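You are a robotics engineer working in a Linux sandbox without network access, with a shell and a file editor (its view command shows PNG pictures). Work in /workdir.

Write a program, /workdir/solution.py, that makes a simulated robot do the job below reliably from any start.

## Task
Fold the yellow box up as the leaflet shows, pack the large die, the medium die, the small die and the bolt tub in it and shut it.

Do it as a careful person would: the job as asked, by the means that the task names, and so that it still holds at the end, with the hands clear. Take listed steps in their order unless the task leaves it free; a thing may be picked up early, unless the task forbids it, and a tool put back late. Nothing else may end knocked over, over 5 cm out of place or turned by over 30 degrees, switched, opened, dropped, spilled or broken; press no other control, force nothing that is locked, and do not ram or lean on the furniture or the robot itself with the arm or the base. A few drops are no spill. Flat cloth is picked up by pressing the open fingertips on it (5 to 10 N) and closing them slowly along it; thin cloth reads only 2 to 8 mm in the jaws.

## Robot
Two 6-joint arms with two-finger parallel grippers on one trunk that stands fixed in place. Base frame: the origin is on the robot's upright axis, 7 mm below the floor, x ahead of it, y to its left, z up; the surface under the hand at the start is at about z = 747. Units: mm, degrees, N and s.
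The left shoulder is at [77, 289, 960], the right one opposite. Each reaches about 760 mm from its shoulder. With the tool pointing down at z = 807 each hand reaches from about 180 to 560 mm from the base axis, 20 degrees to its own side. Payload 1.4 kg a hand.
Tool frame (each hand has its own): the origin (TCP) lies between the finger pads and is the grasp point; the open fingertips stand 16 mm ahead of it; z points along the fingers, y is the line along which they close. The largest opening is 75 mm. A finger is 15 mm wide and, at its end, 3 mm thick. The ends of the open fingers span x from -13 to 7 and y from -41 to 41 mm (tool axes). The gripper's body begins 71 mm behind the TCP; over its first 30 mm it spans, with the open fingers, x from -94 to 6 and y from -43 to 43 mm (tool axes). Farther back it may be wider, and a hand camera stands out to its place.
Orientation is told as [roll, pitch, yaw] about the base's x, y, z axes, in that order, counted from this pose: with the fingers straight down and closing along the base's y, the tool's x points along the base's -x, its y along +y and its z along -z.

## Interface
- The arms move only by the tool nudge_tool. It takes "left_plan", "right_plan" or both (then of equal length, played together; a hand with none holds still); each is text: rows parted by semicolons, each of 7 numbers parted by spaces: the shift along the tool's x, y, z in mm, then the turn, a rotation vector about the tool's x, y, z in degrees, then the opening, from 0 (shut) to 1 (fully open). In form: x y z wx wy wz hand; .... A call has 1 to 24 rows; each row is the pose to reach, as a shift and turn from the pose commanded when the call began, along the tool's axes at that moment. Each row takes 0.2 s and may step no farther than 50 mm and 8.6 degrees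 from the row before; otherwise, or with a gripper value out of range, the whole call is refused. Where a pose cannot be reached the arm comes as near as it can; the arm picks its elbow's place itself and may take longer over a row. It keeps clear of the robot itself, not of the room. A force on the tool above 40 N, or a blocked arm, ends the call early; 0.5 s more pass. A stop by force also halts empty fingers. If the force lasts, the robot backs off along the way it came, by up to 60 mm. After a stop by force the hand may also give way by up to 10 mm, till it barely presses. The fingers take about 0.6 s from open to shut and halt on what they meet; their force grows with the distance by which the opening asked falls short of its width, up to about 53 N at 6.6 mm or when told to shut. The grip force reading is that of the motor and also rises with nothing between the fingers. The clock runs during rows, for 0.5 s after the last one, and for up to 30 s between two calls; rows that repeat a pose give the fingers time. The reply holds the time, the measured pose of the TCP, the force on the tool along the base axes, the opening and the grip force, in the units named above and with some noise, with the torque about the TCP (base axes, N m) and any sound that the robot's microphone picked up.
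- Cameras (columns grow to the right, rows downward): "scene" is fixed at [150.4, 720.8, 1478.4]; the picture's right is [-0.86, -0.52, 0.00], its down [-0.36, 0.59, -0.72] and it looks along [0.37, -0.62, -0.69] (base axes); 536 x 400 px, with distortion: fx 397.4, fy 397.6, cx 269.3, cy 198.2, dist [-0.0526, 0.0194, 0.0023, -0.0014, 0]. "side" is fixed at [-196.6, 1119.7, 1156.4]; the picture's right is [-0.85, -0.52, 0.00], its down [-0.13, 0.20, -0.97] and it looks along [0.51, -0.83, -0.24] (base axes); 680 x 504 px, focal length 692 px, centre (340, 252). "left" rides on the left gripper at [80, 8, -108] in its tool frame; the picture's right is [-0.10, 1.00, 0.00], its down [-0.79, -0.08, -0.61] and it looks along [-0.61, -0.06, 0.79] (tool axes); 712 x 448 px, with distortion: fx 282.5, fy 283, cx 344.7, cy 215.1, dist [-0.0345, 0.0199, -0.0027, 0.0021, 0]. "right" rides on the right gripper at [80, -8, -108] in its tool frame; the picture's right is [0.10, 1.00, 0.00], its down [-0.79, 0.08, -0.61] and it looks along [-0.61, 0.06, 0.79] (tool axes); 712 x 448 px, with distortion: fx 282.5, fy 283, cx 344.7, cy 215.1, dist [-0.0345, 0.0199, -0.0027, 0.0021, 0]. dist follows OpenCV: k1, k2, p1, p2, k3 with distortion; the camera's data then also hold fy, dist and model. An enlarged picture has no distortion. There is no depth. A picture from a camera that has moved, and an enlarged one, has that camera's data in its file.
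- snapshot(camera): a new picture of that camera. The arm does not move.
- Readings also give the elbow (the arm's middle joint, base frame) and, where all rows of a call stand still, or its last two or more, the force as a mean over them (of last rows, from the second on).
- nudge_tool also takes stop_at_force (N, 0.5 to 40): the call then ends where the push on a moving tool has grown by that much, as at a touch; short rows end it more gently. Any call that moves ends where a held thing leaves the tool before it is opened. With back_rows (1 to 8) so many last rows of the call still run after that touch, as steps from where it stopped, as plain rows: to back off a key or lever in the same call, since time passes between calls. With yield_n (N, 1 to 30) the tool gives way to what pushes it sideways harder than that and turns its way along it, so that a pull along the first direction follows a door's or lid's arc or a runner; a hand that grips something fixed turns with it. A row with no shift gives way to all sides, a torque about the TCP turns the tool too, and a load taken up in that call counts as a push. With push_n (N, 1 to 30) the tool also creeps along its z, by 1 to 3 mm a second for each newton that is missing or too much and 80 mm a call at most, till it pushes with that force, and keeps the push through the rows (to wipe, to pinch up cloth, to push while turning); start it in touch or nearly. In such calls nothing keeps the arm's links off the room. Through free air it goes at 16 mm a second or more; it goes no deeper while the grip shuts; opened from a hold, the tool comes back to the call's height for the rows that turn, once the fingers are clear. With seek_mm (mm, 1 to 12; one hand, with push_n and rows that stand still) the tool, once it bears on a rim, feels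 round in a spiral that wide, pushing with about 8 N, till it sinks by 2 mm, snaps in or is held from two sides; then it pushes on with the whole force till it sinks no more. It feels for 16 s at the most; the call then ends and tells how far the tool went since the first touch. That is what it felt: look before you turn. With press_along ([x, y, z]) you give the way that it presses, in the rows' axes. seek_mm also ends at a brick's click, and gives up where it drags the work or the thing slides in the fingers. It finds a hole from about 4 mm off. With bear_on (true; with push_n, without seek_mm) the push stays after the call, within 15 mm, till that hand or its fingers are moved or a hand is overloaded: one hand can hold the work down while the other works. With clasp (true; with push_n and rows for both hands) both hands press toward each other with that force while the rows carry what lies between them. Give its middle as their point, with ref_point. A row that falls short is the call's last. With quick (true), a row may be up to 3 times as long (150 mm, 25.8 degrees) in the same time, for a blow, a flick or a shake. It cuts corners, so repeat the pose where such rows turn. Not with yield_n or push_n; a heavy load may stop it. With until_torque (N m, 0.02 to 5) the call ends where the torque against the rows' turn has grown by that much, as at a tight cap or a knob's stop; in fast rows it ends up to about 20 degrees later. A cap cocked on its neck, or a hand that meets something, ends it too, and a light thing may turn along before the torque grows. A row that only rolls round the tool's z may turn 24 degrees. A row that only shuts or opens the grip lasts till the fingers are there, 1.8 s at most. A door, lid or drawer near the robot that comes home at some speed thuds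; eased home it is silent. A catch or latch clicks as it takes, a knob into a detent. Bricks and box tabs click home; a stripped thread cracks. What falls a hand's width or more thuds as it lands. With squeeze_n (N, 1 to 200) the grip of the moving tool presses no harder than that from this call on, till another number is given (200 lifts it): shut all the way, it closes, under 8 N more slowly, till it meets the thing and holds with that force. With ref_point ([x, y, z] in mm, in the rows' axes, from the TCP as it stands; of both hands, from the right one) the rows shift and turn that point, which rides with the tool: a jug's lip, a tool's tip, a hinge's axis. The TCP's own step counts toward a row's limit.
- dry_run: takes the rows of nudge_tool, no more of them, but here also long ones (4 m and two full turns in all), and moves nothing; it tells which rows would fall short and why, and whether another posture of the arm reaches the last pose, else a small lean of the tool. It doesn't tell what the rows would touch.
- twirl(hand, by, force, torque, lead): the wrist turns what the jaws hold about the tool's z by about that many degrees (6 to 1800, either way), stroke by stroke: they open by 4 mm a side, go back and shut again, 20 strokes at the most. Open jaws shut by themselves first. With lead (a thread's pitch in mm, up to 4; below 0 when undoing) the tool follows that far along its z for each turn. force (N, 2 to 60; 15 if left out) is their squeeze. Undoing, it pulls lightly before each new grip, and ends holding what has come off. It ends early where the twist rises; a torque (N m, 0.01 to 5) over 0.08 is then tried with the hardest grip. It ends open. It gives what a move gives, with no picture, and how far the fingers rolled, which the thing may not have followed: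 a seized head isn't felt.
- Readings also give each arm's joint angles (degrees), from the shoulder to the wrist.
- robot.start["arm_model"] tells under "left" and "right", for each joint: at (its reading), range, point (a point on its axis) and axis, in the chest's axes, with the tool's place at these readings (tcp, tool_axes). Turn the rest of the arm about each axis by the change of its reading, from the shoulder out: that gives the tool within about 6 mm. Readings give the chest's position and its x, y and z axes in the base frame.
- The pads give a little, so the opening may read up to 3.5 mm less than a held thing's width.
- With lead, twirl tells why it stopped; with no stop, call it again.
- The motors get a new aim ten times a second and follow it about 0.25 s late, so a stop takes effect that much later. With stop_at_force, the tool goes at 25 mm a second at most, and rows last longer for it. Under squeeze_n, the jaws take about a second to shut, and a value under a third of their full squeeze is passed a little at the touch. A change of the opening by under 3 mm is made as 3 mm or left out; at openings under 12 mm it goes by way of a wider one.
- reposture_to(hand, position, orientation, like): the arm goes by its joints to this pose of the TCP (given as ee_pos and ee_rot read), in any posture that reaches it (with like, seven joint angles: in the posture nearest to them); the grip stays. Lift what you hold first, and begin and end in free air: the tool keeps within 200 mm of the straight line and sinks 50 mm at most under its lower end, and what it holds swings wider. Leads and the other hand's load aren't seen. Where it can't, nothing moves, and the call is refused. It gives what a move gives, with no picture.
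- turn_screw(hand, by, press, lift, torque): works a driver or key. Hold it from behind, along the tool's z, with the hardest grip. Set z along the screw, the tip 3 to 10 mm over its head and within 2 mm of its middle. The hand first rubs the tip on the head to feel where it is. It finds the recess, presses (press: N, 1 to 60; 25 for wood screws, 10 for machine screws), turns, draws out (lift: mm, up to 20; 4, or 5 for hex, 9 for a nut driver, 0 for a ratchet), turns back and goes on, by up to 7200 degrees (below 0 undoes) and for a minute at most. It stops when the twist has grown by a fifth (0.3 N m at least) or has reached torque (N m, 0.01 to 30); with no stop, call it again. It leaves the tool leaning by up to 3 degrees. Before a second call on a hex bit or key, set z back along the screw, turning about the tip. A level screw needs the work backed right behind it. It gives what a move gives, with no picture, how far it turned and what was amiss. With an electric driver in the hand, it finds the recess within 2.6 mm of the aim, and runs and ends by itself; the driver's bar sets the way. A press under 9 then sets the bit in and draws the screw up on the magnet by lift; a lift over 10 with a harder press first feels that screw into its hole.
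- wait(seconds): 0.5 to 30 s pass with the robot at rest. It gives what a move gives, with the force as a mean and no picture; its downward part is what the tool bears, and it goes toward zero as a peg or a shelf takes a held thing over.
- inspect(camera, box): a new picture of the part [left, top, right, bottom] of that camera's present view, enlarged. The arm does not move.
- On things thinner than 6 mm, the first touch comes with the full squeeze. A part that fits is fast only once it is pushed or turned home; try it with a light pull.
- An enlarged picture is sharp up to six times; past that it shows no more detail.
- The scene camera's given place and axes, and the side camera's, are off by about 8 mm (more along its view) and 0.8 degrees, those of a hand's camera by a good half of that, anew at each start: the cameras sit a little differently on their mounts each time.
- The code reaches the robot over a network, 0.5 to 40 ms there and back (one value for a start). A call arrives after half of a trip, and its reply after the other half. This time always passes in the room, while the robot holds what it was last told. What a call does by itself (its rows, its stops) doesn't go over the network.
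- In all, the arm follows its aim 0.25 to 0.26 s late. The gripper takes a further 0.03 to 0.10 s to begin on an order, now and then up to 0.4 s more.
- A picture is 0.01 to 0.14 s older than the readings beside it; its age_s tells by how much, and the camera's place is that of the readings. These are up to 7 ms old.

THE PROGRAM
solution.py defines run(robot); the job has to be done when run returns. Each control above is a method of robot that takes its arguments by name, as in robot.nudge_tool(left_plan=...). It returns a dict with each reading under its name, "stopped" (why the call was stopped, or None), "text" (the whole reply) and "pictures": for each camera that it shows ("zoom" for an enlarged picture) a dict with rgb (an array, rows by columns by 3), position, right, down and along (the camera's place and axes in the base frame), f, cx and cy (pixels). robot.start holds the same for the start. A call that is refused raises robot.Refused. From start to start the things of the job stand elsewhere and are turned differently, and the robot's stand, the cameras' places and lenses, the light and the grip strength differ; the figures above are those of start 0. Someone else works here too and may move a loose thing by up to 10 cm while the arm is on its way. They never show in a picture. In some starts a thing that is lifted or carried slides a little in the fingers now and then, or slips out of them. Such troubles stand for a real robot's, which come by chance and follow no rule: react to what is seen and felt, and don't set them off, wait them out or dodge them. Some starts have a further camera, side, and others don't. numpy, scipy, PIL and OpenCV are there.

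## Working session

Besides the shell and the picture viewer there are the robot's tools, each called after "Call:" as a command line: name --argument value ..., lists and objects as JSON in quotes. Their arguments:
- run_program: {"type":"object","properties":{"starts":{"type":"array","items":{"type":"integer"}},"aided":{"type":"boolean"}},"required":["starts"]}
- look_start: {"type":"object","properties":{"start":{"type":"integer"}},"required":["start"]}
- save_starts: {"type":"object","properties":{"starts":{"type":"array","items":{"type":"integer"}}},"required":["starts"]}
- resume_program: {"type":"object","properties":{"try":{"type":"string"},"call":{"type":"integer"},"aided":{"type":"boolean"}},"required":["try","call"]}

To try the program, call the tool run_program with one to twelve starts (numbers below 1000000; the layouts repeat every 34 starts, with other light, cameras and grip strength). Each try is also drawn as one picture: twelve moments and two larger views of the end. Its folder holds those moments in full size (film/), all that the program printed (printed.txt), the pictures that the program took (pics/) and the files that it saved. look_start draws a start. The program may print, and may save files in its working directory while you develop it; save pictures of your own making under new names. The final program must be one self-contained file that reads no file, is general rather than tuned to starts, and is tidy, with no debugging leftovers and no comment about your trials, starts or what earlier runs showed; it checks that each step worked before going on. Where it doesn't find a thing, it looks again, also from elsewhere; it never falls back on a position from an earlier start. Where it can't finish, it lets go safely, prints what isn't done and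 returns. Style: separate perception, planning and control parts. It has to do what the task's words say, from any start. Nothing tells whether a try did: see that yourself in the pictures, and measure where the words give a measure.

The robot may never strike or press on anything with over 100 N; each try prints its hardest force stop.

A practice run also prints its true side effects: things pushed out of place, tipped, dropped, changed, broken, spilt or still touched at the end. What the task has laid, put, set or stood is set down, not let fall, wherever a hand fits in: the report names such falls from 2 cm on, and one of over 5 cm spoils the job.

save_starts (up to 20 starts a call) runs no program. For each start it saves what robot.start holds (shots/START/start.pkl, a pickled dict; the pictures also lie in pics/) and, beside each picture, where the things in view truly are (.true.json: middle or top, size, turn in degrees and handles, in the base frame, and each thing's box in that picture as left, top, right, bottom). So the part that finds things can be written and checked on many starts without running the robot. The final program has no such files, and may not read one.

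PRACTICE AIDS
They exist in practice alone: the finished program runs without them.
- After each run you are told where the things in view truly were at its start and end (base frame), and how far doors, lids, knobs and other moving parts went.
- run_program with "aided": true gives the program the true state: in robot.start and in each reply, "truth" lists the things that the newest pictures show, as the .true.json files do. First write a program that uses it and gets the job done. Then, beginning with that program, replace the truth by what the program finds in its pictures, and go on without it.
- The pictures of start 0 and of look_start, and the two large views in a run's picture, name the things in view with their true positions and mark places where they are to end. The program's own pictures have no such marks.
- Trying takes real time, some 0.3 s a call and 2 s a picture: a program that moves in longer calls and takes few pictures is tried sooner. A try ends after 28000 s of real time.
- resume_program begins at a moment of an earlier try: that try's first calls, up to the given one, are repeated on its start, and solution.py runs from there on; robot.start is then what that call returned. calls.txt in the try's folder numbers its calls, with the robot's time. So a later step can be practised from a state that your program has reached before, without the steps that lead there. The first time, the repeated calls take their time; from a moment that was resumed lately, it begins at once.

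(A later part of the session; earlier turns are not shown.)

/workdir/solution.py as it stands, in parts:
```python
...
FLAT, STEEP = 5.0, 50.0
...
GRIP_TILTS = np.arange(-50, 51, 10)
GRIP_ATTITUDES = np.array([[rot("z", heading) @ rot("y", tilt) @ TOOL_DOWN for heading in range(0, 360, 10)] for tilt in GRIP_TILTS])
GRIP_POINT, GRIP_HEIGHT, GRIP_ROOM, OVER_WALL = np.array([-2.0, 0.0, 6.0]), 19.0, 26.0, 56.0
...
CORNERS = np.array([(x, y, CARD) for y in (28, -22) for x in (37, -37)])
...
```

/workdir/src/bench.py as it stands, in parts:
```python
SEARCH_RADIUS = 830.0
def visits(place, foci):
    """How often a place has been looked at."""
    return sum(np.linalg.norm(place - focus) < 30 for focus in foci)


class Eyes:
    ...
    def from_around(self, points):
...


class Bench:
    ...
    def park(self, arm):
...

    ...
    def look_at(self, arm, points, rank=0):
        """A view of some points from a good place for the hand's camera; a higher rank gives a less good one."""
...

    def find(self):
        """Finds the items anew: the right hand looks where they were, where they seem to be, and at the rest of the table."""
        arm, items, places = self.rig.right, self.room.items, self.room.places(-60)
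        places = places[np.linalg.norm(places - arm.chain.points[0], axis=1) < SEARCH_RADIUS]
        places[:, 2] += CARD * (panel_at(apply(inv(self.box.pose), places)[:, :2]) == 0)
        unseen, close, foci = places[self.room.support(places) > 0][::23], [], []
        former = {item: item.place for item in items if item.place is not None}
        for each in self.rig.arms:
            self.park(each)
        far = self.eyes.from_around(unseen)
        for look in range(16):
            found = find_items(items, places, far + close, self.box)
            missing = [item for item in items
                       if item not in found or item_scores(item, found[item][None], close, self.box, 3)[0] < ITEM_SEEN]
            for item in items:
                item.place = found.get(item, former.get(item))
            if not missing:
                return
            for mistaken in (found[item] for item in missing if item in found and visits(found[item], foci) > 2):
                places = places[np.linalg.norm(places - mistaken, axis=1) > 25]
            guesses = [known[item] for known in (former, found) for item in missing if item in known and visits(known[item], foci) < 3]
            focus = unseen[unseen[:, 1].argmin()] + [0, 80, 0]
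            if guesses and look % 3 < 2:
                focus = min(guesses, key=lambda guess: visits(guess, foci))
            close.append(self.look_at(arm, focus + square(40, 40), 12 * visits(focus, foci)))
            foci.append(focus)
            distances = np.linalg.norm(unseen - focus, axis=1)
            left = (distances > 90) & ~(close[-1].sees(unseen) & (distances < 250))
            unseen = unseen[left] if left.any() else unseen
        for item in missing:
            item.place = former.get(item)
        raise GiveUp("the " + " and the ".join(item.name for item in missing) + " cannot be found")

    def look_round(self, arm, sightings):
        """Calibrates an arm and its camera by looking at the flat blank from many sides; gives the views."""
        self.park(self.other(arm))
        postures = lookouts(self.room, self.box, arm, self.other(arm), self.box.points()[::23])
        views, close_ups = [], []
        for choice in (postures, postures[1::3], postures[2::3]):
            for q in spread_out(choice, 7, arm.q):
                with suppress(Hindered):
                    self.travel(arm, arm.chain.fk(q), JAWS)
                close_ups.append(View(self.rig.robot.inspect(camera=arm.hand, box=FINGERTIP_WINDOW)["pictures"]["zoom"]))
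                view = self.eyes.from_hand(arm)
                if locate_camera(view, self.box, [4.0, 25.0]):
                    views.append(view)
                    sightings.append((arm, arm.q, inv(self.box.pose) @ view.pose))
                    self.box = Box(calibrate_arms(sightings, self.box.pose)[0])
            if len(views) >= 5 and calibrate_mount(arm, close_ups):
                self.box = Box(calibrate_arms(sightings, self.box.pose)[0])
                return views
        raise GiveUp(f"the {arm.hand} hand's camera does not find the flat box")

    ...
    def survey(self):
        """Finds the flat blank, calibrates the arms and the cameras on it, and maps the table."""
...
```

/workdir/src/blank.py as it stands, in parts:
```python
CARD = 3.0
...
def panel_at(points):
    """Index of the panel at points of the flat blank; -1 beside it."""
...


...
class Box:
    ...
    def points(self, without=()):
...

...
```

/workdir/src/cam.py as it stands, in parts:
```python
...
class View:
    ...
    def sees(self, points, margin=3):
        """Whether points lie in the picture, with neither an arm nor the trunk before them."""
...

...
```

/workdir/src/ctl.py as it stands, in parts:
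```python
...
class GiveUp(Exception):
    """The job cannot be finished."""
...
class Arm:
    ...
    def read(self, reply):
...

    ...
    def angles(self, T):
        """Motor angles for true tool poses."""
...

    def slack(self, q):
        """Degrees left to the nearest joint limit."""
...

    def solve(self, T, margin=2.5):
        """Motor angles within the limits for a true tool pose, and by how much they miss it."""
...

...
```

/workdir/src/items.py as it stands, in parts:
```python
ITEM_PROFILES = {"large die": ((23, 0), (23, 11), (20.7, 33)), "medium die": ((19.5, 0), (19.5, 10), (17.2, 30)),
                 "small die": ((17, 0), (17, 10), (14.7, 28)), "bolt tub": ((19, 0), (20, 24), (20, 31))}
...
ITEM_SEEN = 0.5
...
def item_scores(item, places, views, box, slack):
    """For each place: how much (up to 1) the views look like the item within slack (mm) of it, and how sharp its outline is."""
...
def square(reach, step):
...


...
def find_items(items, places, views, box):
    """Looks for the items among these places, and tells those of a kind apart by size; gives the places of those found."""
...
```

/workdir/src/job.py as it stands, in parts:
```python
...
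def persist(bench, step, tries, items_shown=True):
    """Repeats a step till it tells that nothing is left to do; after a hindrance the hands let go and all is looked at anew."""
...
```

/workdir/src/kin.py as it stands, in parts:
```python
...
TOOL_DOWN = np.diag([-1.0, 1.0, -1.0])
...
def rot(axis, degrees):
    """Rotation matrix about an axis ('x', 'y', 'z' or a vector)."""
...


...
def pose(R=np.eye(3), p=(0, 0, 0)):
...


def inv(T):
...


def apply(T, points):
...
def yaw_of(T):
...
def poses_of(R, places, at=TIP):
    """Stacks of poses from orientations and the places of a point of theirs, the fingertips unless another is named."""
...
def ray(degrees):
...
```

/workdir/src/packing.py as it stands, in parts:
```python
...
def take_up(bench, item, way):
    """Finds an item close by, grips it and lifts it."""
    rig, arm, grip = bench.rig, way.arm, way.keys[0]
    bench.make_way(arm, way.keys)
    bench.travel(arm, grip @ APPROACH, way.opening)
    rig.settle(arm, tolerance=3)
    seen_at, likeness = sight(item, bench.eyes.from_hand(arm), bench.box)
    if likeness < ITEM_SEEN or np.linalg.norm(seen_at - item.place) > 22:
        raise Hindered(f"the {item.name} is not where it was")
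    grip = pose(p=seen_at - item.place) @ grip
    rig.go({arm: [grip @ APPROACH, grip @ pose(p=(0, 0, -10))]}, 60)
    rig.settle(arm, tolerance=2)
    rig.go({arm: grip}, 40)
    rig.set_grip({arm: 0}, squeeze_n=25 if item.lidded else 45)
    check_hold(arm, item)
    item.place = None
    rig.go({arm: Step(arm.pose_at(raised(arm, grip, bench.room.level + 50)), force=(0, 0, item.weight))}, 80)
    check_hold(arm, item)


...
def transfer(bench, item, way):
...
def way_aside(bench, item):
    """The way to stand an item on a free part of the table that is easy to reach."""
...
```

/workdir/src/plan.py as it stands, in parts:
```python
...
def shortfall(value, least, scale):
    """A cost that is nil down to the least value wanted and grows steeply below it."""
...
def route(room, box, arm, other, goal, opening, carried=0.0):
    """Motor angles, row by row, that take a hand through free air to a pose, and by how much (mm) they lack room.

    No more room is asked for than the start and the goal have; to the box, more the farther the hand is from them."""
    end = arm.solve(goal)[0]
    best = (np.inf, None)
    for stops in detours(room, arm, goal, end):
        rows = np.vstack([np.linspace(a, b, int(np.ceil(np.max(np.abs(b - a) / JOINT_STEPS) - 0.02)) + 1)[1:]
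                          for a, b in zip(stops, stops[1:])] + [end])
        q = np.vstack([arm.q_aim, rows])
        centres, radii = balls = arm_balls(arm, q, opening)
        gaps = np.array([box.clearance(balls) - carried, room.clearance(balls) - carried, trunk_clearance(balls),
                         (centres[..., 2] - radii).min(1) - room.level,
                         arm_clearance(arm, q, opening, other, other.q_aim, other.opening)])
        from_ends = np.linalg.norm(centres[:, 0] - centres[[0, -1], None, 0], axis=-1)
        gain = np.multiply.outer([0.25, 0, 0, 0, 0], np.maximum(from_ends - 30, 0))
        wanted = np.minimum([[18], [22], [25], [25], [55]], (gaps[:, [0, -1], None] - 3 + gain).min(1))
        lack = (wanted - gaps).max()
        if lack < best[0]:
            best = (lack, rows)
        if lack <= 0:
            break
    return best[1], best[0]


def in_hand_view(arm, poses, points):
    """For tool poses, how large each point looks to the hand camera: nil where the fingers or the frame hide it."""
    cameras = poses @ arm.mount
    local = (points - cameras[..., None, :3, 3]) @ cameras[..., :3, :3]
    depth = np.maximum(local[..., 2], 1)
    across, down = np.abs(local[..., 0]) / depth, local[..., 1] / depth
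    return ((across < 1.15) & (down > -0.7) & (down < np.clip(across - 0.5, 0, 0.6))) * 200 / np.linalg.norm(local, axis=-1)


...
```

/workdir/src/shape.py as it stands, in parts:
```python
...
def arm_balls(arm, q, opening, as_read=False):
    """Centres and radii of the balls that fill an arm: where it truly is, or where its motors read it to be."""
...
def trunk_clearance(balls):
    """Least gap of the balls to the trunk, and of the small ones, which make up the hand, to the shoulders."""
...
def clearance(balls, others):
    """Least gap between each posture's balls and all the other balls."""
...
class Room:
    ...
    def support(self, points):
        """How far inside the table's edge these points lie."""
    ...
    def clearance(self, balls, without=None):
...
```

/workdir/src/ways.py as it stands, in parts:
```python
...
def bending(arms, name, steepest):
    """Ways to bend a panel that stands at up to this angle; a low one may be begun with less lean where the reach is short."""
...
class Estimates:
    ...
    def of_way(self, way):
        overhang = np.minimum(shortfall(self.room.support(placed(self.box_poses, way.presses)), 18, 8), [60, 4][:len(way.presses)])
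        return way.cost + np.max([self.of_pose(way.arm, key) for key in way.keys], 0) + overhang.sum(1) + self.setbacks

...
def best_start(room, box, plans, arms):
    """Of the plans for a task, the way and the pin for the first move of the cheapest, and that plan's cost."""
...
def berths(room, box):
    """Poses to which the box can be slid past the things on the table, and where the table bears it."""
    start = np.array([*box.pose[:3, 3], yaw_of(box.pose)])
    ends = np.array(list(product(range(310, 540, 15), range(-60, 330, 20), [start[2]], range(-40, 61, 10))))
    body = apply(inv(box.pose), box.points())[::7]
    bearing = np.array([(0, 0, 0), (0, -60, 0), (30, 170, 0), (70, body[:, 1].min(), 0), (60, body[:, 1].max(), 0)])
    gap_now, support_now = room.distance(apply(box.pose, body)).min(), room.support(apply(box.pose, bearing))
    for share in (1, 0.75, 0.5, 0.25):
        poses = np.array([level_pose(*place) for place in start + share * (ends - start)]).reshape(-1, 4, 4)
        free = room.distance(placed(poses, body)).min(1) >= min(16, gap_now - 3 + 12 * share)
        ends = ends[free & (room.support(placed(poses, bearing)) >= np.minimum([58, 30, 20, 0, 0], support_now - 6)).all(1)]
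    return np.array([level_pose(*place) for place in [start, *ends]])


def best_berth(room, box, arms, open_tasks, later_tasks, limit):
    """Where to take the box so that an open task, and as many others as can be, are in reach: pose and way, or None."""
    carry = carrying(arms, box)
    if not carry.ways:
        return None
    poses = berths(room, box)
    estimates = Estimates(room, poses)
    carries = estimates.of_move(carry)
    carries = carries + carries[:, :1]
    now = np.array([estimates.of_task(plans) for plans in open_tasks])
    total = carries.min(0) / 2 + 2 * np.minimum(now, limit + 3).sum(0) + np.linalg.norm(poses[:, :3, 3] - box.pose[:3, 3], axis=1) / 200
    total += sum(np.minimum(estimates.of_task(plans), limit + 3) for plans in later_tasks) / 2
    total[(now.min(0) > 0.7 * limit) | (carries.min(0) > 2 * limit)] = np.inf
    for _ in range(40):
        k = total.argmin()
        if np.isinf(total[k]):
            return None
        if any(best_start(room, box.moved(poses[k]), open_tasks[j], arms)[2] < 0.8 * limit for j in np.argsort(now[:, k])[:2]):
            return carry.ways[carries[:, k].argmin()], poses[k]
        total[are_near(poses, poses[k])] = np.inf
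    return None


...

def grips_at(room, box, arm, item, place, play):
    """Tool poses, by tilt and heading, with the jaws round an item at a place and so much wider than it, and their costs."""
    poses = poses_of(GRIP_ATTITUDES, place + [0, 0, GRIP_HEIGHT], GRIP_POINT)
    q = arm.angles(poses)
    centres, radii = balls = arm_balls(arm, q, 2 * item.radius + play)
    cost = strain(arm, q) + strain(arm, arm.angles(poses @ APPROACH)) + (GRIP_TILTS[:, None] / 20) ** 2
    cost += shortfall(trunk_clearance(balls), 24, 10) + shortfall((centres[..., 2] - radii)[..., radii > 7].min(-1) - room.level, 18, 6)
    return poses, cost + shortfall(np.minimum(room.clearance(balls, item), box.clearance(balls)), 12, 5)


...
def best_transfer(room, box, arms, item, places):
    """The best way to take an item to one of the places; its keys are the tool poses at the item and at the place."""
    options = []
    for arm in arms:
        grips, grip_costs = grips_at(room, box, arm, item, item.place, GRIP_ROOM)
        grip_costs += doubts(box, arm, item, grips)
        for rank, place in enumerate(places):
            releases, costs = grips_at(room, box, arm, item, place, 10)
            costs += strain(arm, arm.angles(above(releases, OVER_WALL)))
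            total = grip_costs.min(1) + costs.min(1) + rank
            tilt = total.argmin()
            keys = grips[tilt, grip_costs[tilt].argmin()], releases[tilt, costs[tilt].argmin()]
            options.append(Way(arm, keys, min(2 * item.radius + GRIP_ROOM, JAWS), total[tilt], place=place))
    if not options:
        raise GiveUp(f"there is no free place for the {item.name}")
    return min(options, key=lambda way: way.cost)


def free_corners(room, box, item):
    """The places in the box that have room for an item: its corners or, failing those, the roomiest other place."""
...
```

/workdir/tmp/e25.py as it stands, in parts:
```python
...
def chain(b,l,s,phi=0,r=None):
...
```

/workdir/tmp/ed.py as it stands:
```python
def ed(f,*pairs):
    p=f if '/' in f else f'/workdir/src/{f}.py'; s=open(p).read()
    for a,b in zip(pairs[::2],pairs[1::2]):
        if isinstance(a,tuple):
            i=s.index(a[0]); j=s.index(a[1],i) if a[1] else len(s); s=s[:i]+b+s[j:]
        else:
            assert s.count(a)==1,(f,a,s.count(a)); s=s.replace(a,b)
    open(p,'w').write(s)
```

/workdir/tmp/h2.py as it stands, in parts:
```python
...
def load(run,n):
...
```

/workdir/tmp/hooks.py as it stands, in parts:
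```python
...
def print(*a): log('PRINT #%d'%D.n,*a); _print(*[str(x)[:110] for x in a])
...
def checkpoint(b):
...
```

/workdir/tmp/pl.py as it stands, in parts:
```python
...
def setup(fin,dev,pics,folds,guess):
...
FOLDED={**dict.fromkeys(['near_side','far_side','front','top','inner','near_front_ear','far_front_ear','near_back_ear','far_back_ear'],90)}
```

```bash
cd /workdir; cat > tmp/a.py <<'E'
exec(open('/workdir/tmp/pl.py').read())
b=setup('158_start660','159_start660',[],{**FOLDED,'far_wing':92,'near_wing':92,'flap':55,'back':36,'lid':2},(437,-46,19))
L,R=b.rig.arms; it=b.room.items[1]; print(R.chain.points[:2],R.base[:3,3],R.flange[:3,3]); p0=R.chain.points[0]
d=(it.place-p0)[:2]; print(np.linalg.norm(d)); h=np.degrees(np.arctan2(d[1],d[0]))
for tilt in (40,50,55,60,65,70):
  for roll in (0,20,35):
    A=rot('z',h)@rot('y',-tilt)@TOOL_DOWN@rot('z',roll); ds=np.arange(600,760); P=poses_of(A,np.c_[p0[:2]+ds[:,None]*ray(h),ds*0+b.room.level+19],GRIP_POINT); q=R.angles(P); k=(q[:,2]<23.5).argmax()-1; c,r=arm_balls(R,q[k],60)
    print(tilt,roll,ds[k],ds[(q[:,2]<34).argmax()],q[k],'low %.0f tips %.0f'%((c[:,2]-r)[r>7].min()-b.room.level,(c[:,2]-r)[r<=7].min()-b.room.level))
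out=[]
for s in range(34):
    T={t['name']:t for f in glob.glob(f'/workdir/shots/{s}/pics/*.true.json') for t in (lambda j:j if isinstance(j,list) else [x for v in j.values() if isinstance(v,list) for x in v])(json.load(open(f)))}
    out+=[(round(float(np.linalg.norm(np.array(t['centre'][:2])-p0[:2]))),s,n[0]) for n,t in T.items() if n in ITEM_PROFILES]
print(sorted(out)[::-1][:16])
E
python tmp/a.py; ls -d runs/*_start14 runs/*_start48 runs/*_start82 runs/*start27 runs/*start61 runs/*start95 runs/*start503| tr '\n' ' '; grep -h "move#.*cost [0-9][0-9]" runs/1[3-5]*/dev.txt | sort -t' ' -k10 -n | tail -12
```

```text
box [437.  -46.  737.6] 19.0
[[  59.9 -300.1  919.1]
 [  76.9 -289.6  960. ]] [ 1.9  1.4 -0.1] [ 1.1 -0.1 -0.1]
705.8627529654756
40 0 661 656 [22.3 83.  24.6 31.8 90.4 -1.5] low 44 tips 7
40 20 663 658 [20.8 83.5 23.8 32.1 89.4 17.3] low 36 tips 1
40 35 666 661 [19.8 83.2 25.2 31.1 88.7 31.6] low 30 tips -3
50 0 697 692 [22.3 86.  24.  19.4 90.4 -1.5] low 21 tips 8
50 20 698 693 [20.9 85.9 24.7 18.8 89.2 17.5] low 23 tips -0
50 35 701 696 [19.9 86.6 24.2 18.7 88.4 31.9] low 22 tips -5
55 0 712 707 [22.3 87.1 25.3 12.1 90.4 -1.5] low 8 tips 8
55 20 713 708 [20.9 87.2 25.5 11.8 89.1 17.7] low 10 tips -0
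55 35 716 711 [19.9 88.5 23.8 12.2 88.3 32.1] low 17 tips -6
60 0 726 721 [22.3 89.2 24.5  5.7 90.4 -1.5] low -5 tips 8
60 20 727 722 [20.9 89.7 24.1  5.7 89.1 17.8] low -3 tips -0
60 35 729 723 [19.9 90.4 23.6  5.5 88.2 32.3] low 4 tips -6
65 0 737 732 [22.3 90.6 25.8 -1.9 90.4 -1.5] low -18 tips 9
65 20 738 733 [20.9 91.3 24.8 -1.6 89.  17.9] low -16 tips -0
65 35 739 734 [19.9 91.5 25.3 -2.4 88.1 32.5] low -8 tips -6
70 0 747 742 [22.3 93.5 24.  -8.1 90.4 -1.5] low -31 tips 9
70 20 747 742 [20.9 93.4 24.7 -8.7 89.  18. ] low -28 tips -0
70 35 748 742 [19.9 94.4 23.8 -8.7 88.  32.7] low -21 tips -6
[(721, 27, 'm'), (704, 14, 'm'), (680, 6, 'l'), (676, 18, 'l'), (675, 15, 's'), (669, 30, 'l'), (650, 14, 'b'), (645, 0, 'm'), (643, 23, 's'), (640, 30, 'b'), (634, 27, 'b'), (632, 8, 'l'), (631, 13, 'l'), (630, 15, 'b'), (625, 16, 'm'), (606, 28, 'l')]
runs/126_start48 runs/126_start61 runs/128_start48 runs/128_start61 runs/130_start48 runs/130_start61 runs/135_start82 runs/137_start82 runs/144_start95 runs/154_start503    move#733 l R (708,-164)>(457,0) tilt 50 cost 13
   move#799 s L (646,46)>(467,10) tilt 40 cost 10
   move#806 s L (648,43)>(378,10) tilt -40 cost 12
   move#817 b R (653,-82)>(378,-44) tilt 40 cost 10
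   move#826 b R (654,-66)>(451,12) tilt -40 cost 10
   move#870 m L (612,-61)>(522,-132) tilt -50 cost 13
   move#902 m L (611,-61)>(522,-132) tilt -50 cost 16
   move#923 m L (612,-61)>(522,-132) tilt 50 cost 25
   move#935 m L (611,-61)>(522,-132) tilt -50 cost 19
   move#957 m L (612,-61)>(522,-132) tilt 50 cost 28
   move#968 m L (612,-61)>(522,-132) tilt -50 cost 22
   move#994 m L (611,-61)>(522,-132) tilt 50 cost 36
ls: cannot access 'runs/*start27': No such file or directory
```

```bash
cd /workdir; for r in 154_start503 144_start95 137_start82 135_start82; do echo $r; grep -E "move#.* m |spot#.*medium|PRINT" runs/$r/dev.txt | tail -6 | cut -c1-140; done; grep -n "GRIP_\|APPROACH" src/*.py tmp/hooks.py | cut -c1-170; grep -n "def poses_of" -A9 src/kin.py; sed -n '/    def give/,/^class Rig/p' src/ctl.py
```

```text
154_start503
   spot#747 medium die shift [ 0.  -3.5] like 0.70 err 12
   move#750 m R (588,2)>(361,3) tilt 30 cost 6
   spot#757 medium die shift [ 2.5 11.5  0. ] like 0.96 err 6
   spot#769 medium die shift [-2. -4.] like 0.97 err 3
PRINT #780 Trying again: the small die is not in the hand
PRINT #875 The box is folded, packed and shut.
144_start95
   spot#636 medium die shift [ 7.9 -1.9  3.1] like 0.88 err 9
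   spot#650 medium die shift [7.5 5. ] like 0.92 err 18
   move#653 m R (422,-127)>(347,100) tilt 0 cost 0
   spot#658 medium die shift [-18.  -3.   0.] like 0.93 err 4
   spot#668 medium die shift [ 0. -5.] like 0.91 err 3
PRINT #767 The box is folded, packed and shut.
137_start82
135_start82
PRINT #205 Trying again: stopped in row 3 (left hand): the force on the tool passed its limit at 40 N (the readings are from after the stop)
PRINT #619 Not done: the roll does not fold
src/packing.py:9:    bench.travel(arm, grip @ APPROACH, way.opening)
src/packing.py:15:    rig.go({arm: [grip @ APPROACH, grip @ pose(p=(0, 0, -10))]}, 60)
src/ways.py:337:GRIP_TILTS = np.arange(-50, 51, 10)
src/ways.py:338:GRIP_ATTITUDES = np.array([[rot("z", heading) @ rot("y", tilt) @ TOOL_DOWN for heading in range(0, 360, 10)] for tilt in GRIP_TILTS])
src/ways.py:339:GRIP_POINT, GRIP_HEIGHT, GRIP_ROOM, OVER_WALL = np.array([-2.0, 0.0, 6.0]), 19.0, 26.0, 56.0
src/ways.py:340:APPROACH, OUT_OF_REACH = pose(p=(0, 0, -52)), 450.0
src/ways.py:346:    poses = poses_of(GRIP_ATTITUDES, place + [0, 0, GRIP_HEIGHT], GRIP_POINT)
src/ways.py:349:    cost = strain(arm, q) + strain(arm, arm.angles(poses @ APPROACH)) + (GRIP_TILTS[:, None] / 20) ** 2
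src/ways.py:356:    cameras = (grips @ APPROACH @ arm.mount)[..., :3, 3]
src/ways.py:366:        grips, grip_costs = grips_at(room, box, arm, item, item.place, GRIP_ROOM)
src/ways.py:374:            options.append(Way(arm, keys, min(2 * item.radius + GRIP_ROOM, JAWS), total[tilt], place=place))
src/ways.py:400:    for tilt, attitudes in zip(GRIP_TILTS[3:8:2], GRIP_ATTITUDES[3:8:2, ::3]):
src/ways.py:401:        for T in poses_of(attitudes, corner + [0, 0, GRIP_HEIGHT], GRIP_POINT):
90:def poses_of(R, places, at=TIP):
91-    """Stacks of poses from orientations and the places of a point of theirs, the fingertips unless another is named."""
92-    p = np.asarray(places) - R @ np.asarray(at)
93-    T = np.tile(np.eye(4), p.shape[:-1] + (1, 1))
94-    T[..., :3, :3], T[..., :3, 3] = R, p
95-    return T
96-
97-
98-def read_pose(reply, hand):
99-    R = Rotation.from_euler("xyz", reply[hand + "_ee_rot"], degrees=True).as_matrix() @ TOOL_DOWN
    def give(self, q, load):
        """How far (degrees) the soft joints give way under a load at the fingertips."""
        T, J = self.chain.fk_jacobian(q)
        torque = load[3:] + np.cross(T[:3, :3] @ TIP / 1000, load[:3])
        return np.degrees((J[:3].T @ load[:3] / 1000 + J[3:].T @ torque) * self.softness / STIFFNESS)

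    def gauge(self):
        """Corrects the softness of the joints by the force that is read while the hand presses on the table."""
        if self.force[2] > 12:
            self.softness = np.clip(self.softness * ((2 - self.load[2]) / self.force[2]) ** 0.4, 0.7, 1.15)

    def command(self, q, load, ahead):
        """The motor command that, friction and load allowed for, takes the arm on to q."""
        self.lead = np.clip(self.lead + (q - self.q_aim) / 0.15, -1, 1)
        self.q_aim, self.load = q, load
        q = q + ahead + self.bias + self.lag * self.lead + self.give(q, load)
        return np.clip(q, self.chain.low + 0.3, self.chain.high - 0.3)


class Rig:
```

```bash
cd /workdir; cat > tmp/e.py <<'E'
exec(open('tmp/ed.py').read())
ed('ways',
'way.presses)), 18, 8), [60, 4]','way.presses)), 28, 7), [60, 4]',
'np.minimum([58, 30, 20, 0, 0], support_now - 6)','np.minimum([50, 26, 16, 0, 0], support_now - 6)',
'''    total[(now.min(0) > 0.7''','''    total += shortfall(room.support(poses[:, :3, 3]), 72, 16)
    total[(now.min(0) > 0.7''',
('GRIP_TILTS = ','APPROACH, OUT'),'''GRIP_TILTS = np.r_[-62, -58, -54, -50:51:10, 54, 58, 62]
GRIP_ROOM, OVER_WALL = 26.0, 56.0
''',
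('def grips_at','    q = arm.angles(poses)\n    centres, radii = balls'),'''def grips_round(place):
    """Tool poses, by tilt and heading, that hold an item at a place. The flatter ones hold it higher up and by the very tips."""
    attitudes = np.array([[rot("z", heading) @ rot("y", tilt) @ TOOL_DOWN for heading in range(0, 360, 10)] for tilt in GRIP_TILTS])
    stretch = np.maximum(np.abs(GRIP_TILTS) - 50, 0)
    return np.array([poses_of(R, place + [0, 0, 19 + more / 2], (-2, 0, 6 + more / 3)) for R, more in zip(attitudes, stretch)])


def grips_at(room, box, arm, item, place, play):
    """The grips for an item at a place, with the jaws so much wider than it, and their costs. They should leave reach to spare."""
    poses = grips_round(place)
''',
'''    cost += shortfall(trunk_clearance(balls), 24, 10) + shortfall((centres[..., 2] - radii)[..., radii > 7].min(-1) - room.level, 18, 6)
''','''    cost += 12 * sum(arm.slack(arm.angles(poses @ pose(p=(0, 0, spare)))) < 3 for spare in (5, 10, 15))
    cost += shortfall(trunk_clearance(balls), 24, 10) + shortfall((centres[..., 2] - radii)[..., radii > 7].min(-1) - room.level, 18, 7)
''',
'total = grip_costs.min(1) + costs.min(1) + rank','total = grip_costs.min(1) + costs.min(1) + rank + 3 * (arm.hand == "left")',
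'''    """The best way to take an item to one of the places; its keys are the tool poses at the item and at the place."""''',
'''    """The best way to take an item to one of the places; its keys are the tool poses at the item and at the place.

    The right hand is preferred, as the left one has to reach over the lid."""''',
'''    for tilt, attitudes in zip(GRIP_TILTS[3:8:2], GRIP_ATTITUDES[3:8:2, ::3]):
        for T in poses_of(attitudes, corner + [0, 0, GRIP_HEIGHT], GRIP_POINT):
''','''    for tilt, grips in zip(GRIP_TILTS, grips_round(corner)):
        for T in grips[::3] if tilt in (-20, 0, 20) else ():
''')
ed('plan',
'''    No more room is asked for than the start and the goal have; to the box, more the farther the hand is from them."""''',
'''    No more room is asked for than the start and the goal have; to the box, more the farther the hand is from them.
    As its panels may stand otherwise than they were seen, the box is given a wide berth where that can be had."""''',
'best = (np.inf, None)','best = (np.inf, None, None)',
('        wanted = np.minimum([[18]','def in_hand_view'),'''        possible = (gaps[:, [0, -1], None] - 3 + gain).min(1)
        lack = (np.minimum([[18], [22], [25], [25], [55]], possible) - gaps).max()
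        cost = max(lack, 0) + max((np.minimum(possible[0], 50) - gaps[0]).max(), 0) / 5
        if cost < best[0]:
            best = (cost, rows, lack)
        if lack <= 0 and cost < 1:
            break
    return best[1:]


'''.replace('def in_hand_view',''))
ed('packing','''    grip = pose(p=seen_at - item.place) @ grip
''','''    grip = min((pose(p=seen_at - item.place) @ grip @ pose(p=(0, 0, -short)) for short in range(5)), key=lambda T: max(arm.solve(T)[1], 1))
''')
ed('bench',('    def find(self):','    def look_round'),'''    def find(self):
        """Finds the items anew. As one may be moved while it is sought, a search that fails is begun again with new pictures."""
        places = self.room.places(-60)
        places = places[np.linalg.norm(places - self.rig.right.chain.points[0], axis=1) < SEARCH_RADIUS]
        places[:, 2] += CARD * (panel_at(apply(inv(self.box.pose), places)[:, :2]) == 0)
        for rank, looks in ((0, 6), (4, 7), (8, 16)):
            if not (missing := self.search(places, looks, rank)):
                return
        raise GiveUp("the " + " and the ".join(item.name for item in missing) + " cannot be found")

    def search(self, places, looks, rank):
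        """The right hand looks where the items were, where they seem to be, and at the rest of the table. Gives those not found."""
        items, unseen, close, foci = self.room.items, places[self.room.support(places) > 0][::23], [], []
        former = {item: item.place for item in items if item.place is not None}
        for arm in self.rig.arms:
            self.park(arm)
        far = self.eyes.from_around(unseen)
        while True:
            found = find_items(items, places, far + close, self.box)
            missing = [item for item in items
                       if item not in found or item_scores(item, found[item][None], close, self.box, 3)[0] < ITEM_SEEN]
            over = not missing or len(close) == looks
            for item in items:
                item.place = former.get(item) if over and item in missing else found.get(item, former.get(item))
            if over:
                return missing
            for mistaken in (found[item] for item in missing if item in found and visits(found[item], foci) > 2):
                places = places[np.linalg.norm(places - mistaken, axis=1) > 25]
            guesses = [known[item] for known in (former, found) for item in missing if item in known and visits(known[item], foci) < 3]
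            focus = unseen[unseen[:, 1].argmin()] + [0, 80, 0]
            if guesses and len(close) % 3 < 2:
                focus = min(guesses, key=lambda guess: visits(guess, foci))
            close.append(self.look_at(self.rig.right, focus + square(40, 40), rank + 12 * visits(focus, foci)))
            foci.append(focus)
            distances = np.linalg.norm(unseen - focus, axis=1)
            left = (distances > 90) & ~(close[-1].sees(unseen) & (distances < 250))
            unseen = unseen[left] if left.any() else unseen

''')
E
python tmp/e.py; cat > tmp/x_far.py <<'E'

def fold_box(b):
    b.survey(); checkpoint(b) if setattr(D,'left',-1) is None else 0
    it=max(b.room.items,key=lambda i:np.linalg.norm(i.place-b.rig.right.chain.points[0]))
    def step():
        if not it.shifts: transfer(b,it,way_aside(b,it))
        return it.shifts
    persist(b,step,4); raise SystemError
E
cat > tmp/a.py <<'E'
exec(open('/workdir/tmp/pl.py').read())
b=setup('158_start660','159_start660',[],{**FOLDED,'far_wing':92,'near_wing':92,'flap':55,'back':36,'lid':2},(437,-46,19))
L,R=b.rig.arms; I=b.room.items; I[0].place=apply(b.box.pose,CORNERS[0]); I[2].place[:2]=(452,-174); it=I[1]; p=it.place.copy()
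for k in (-60,-40,-25,-10,0,10,17,25):
    it.place=p+np.r_[k*ray(22),0]; t=time.time()
    w=best_transfer(b.room,b.box,b.rig.arms,it,free_corners(b.room,b.box,it)); a=way_aside(b,it); x=a if a.cost<w.cost-6 else w; g=x.keys[0]; q=R.angles(g); B=arm_balls(R,q,x.opening)
    print(k,'%.0f %.0f'%(w.cost,a.cost),x.arm.hand,'tilt %.0f'%np.degrees(np.arccos(-g[2,2])),q,'room %.0f low %.0f'%(b.room.clearance(B,it),(B[0][:,2]-B[1]).min()-b.room.level),[round(R.solve(pose(p=(d,d*.4,0))@g)[1]) for d in (5,10,15,20)],x.place[:2],'%.1fs'%(time.time()-t))
for s,g in ((642,(474,-20,14)),(640,(392,40,0))):
  b=setup('',f'159_start{s}',[],{**FOLDED,'far_wing':92,'flap':55},g); b.room.inset-=7
  if s==642: b.room.items[1].place[:2]=(470,-193)
  arms=b.rig.arms; m=bending(arms,'near_wing',STEEP); w,p,c=best_start(b.room,b.box,[[m]],arms); print(c,b.room.support(apply(b.box.pose,w.presses)))
  r=best_berth(b.room,b.box,arms,[[[m]]],[],7); print(r and (r[1][:2,3],yaw_of(r[1]),b.room.support(apply(r[1],w.presses))))
E
python tmp/a.py; python tmp/mk.py extra=x_far.py
```

```text
box [437.  -46.  737.6] 19.0
-60 60 43 left tilt 58 [ 32.9  90.   13.9  49.8 144.1  57.8] room 16 low 6 [114, 118, 122, 127] [ 552. -162.] 2.6s
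-40 87 51 right tilt 54 [ 15.2  79.8  36.6  18.9  55.3 -32.3] room 1 low 11 [0, 100, 103, 106] [ 552. -162.] 2.7s
-25 74 37 right tilt 54 [ 18.7  74.8  48.7   3.9  72.9 -14.8] room 1 low 11 [0, 0, 0, 0] [ 552. -162.] 2.7s
-10 70 38 right tilt 54 [22.7 77.7 43.2  4.5 92.1 -0.3] room 1 low 11 [0, 0, 42, 108] [ 552. -162.] 2.7s
0 64 37 right tilt 58 [20.5 78.3 44.2 -0.8 81.9 -6.9] room 7 low 6 [0, 0, 0, 108] [ 552. -162.] 2.7s
10 88 61 right tilt 58 [22.7 82.3 36.1  3.1 92.2 -0.4] room 9 low 6 [0, 107, 110, 112] [ 552. -162.] 2.6s
17 111 84 right tilt 58 [22.7 87.4 25.5  8.5 92.2 -0.4] room 9 low 6 [108, 110, 113, 116] [ 552. -162.] 2.6s
25 200 194 right tilt 62 [22.7 85.5 31.9 -0.  92.3 -0.5] room 9 low -2 [29, 110, 112, 115] [ 552. -162.] 2.6s
box [474.  -20.  731.4] 14.0
64.74444444444444 [ -1. -67.]
(array([430., 120.]), np.float64(-29.999999999999996), array([87.9, 29. ]))
box [392.   40.  737.3] 0.0
64.31744946794531 [ -1. -73.]
(array([415., 140.]), np.float64(-20.0), array([99.3, 41. ]))
2846 lines
```

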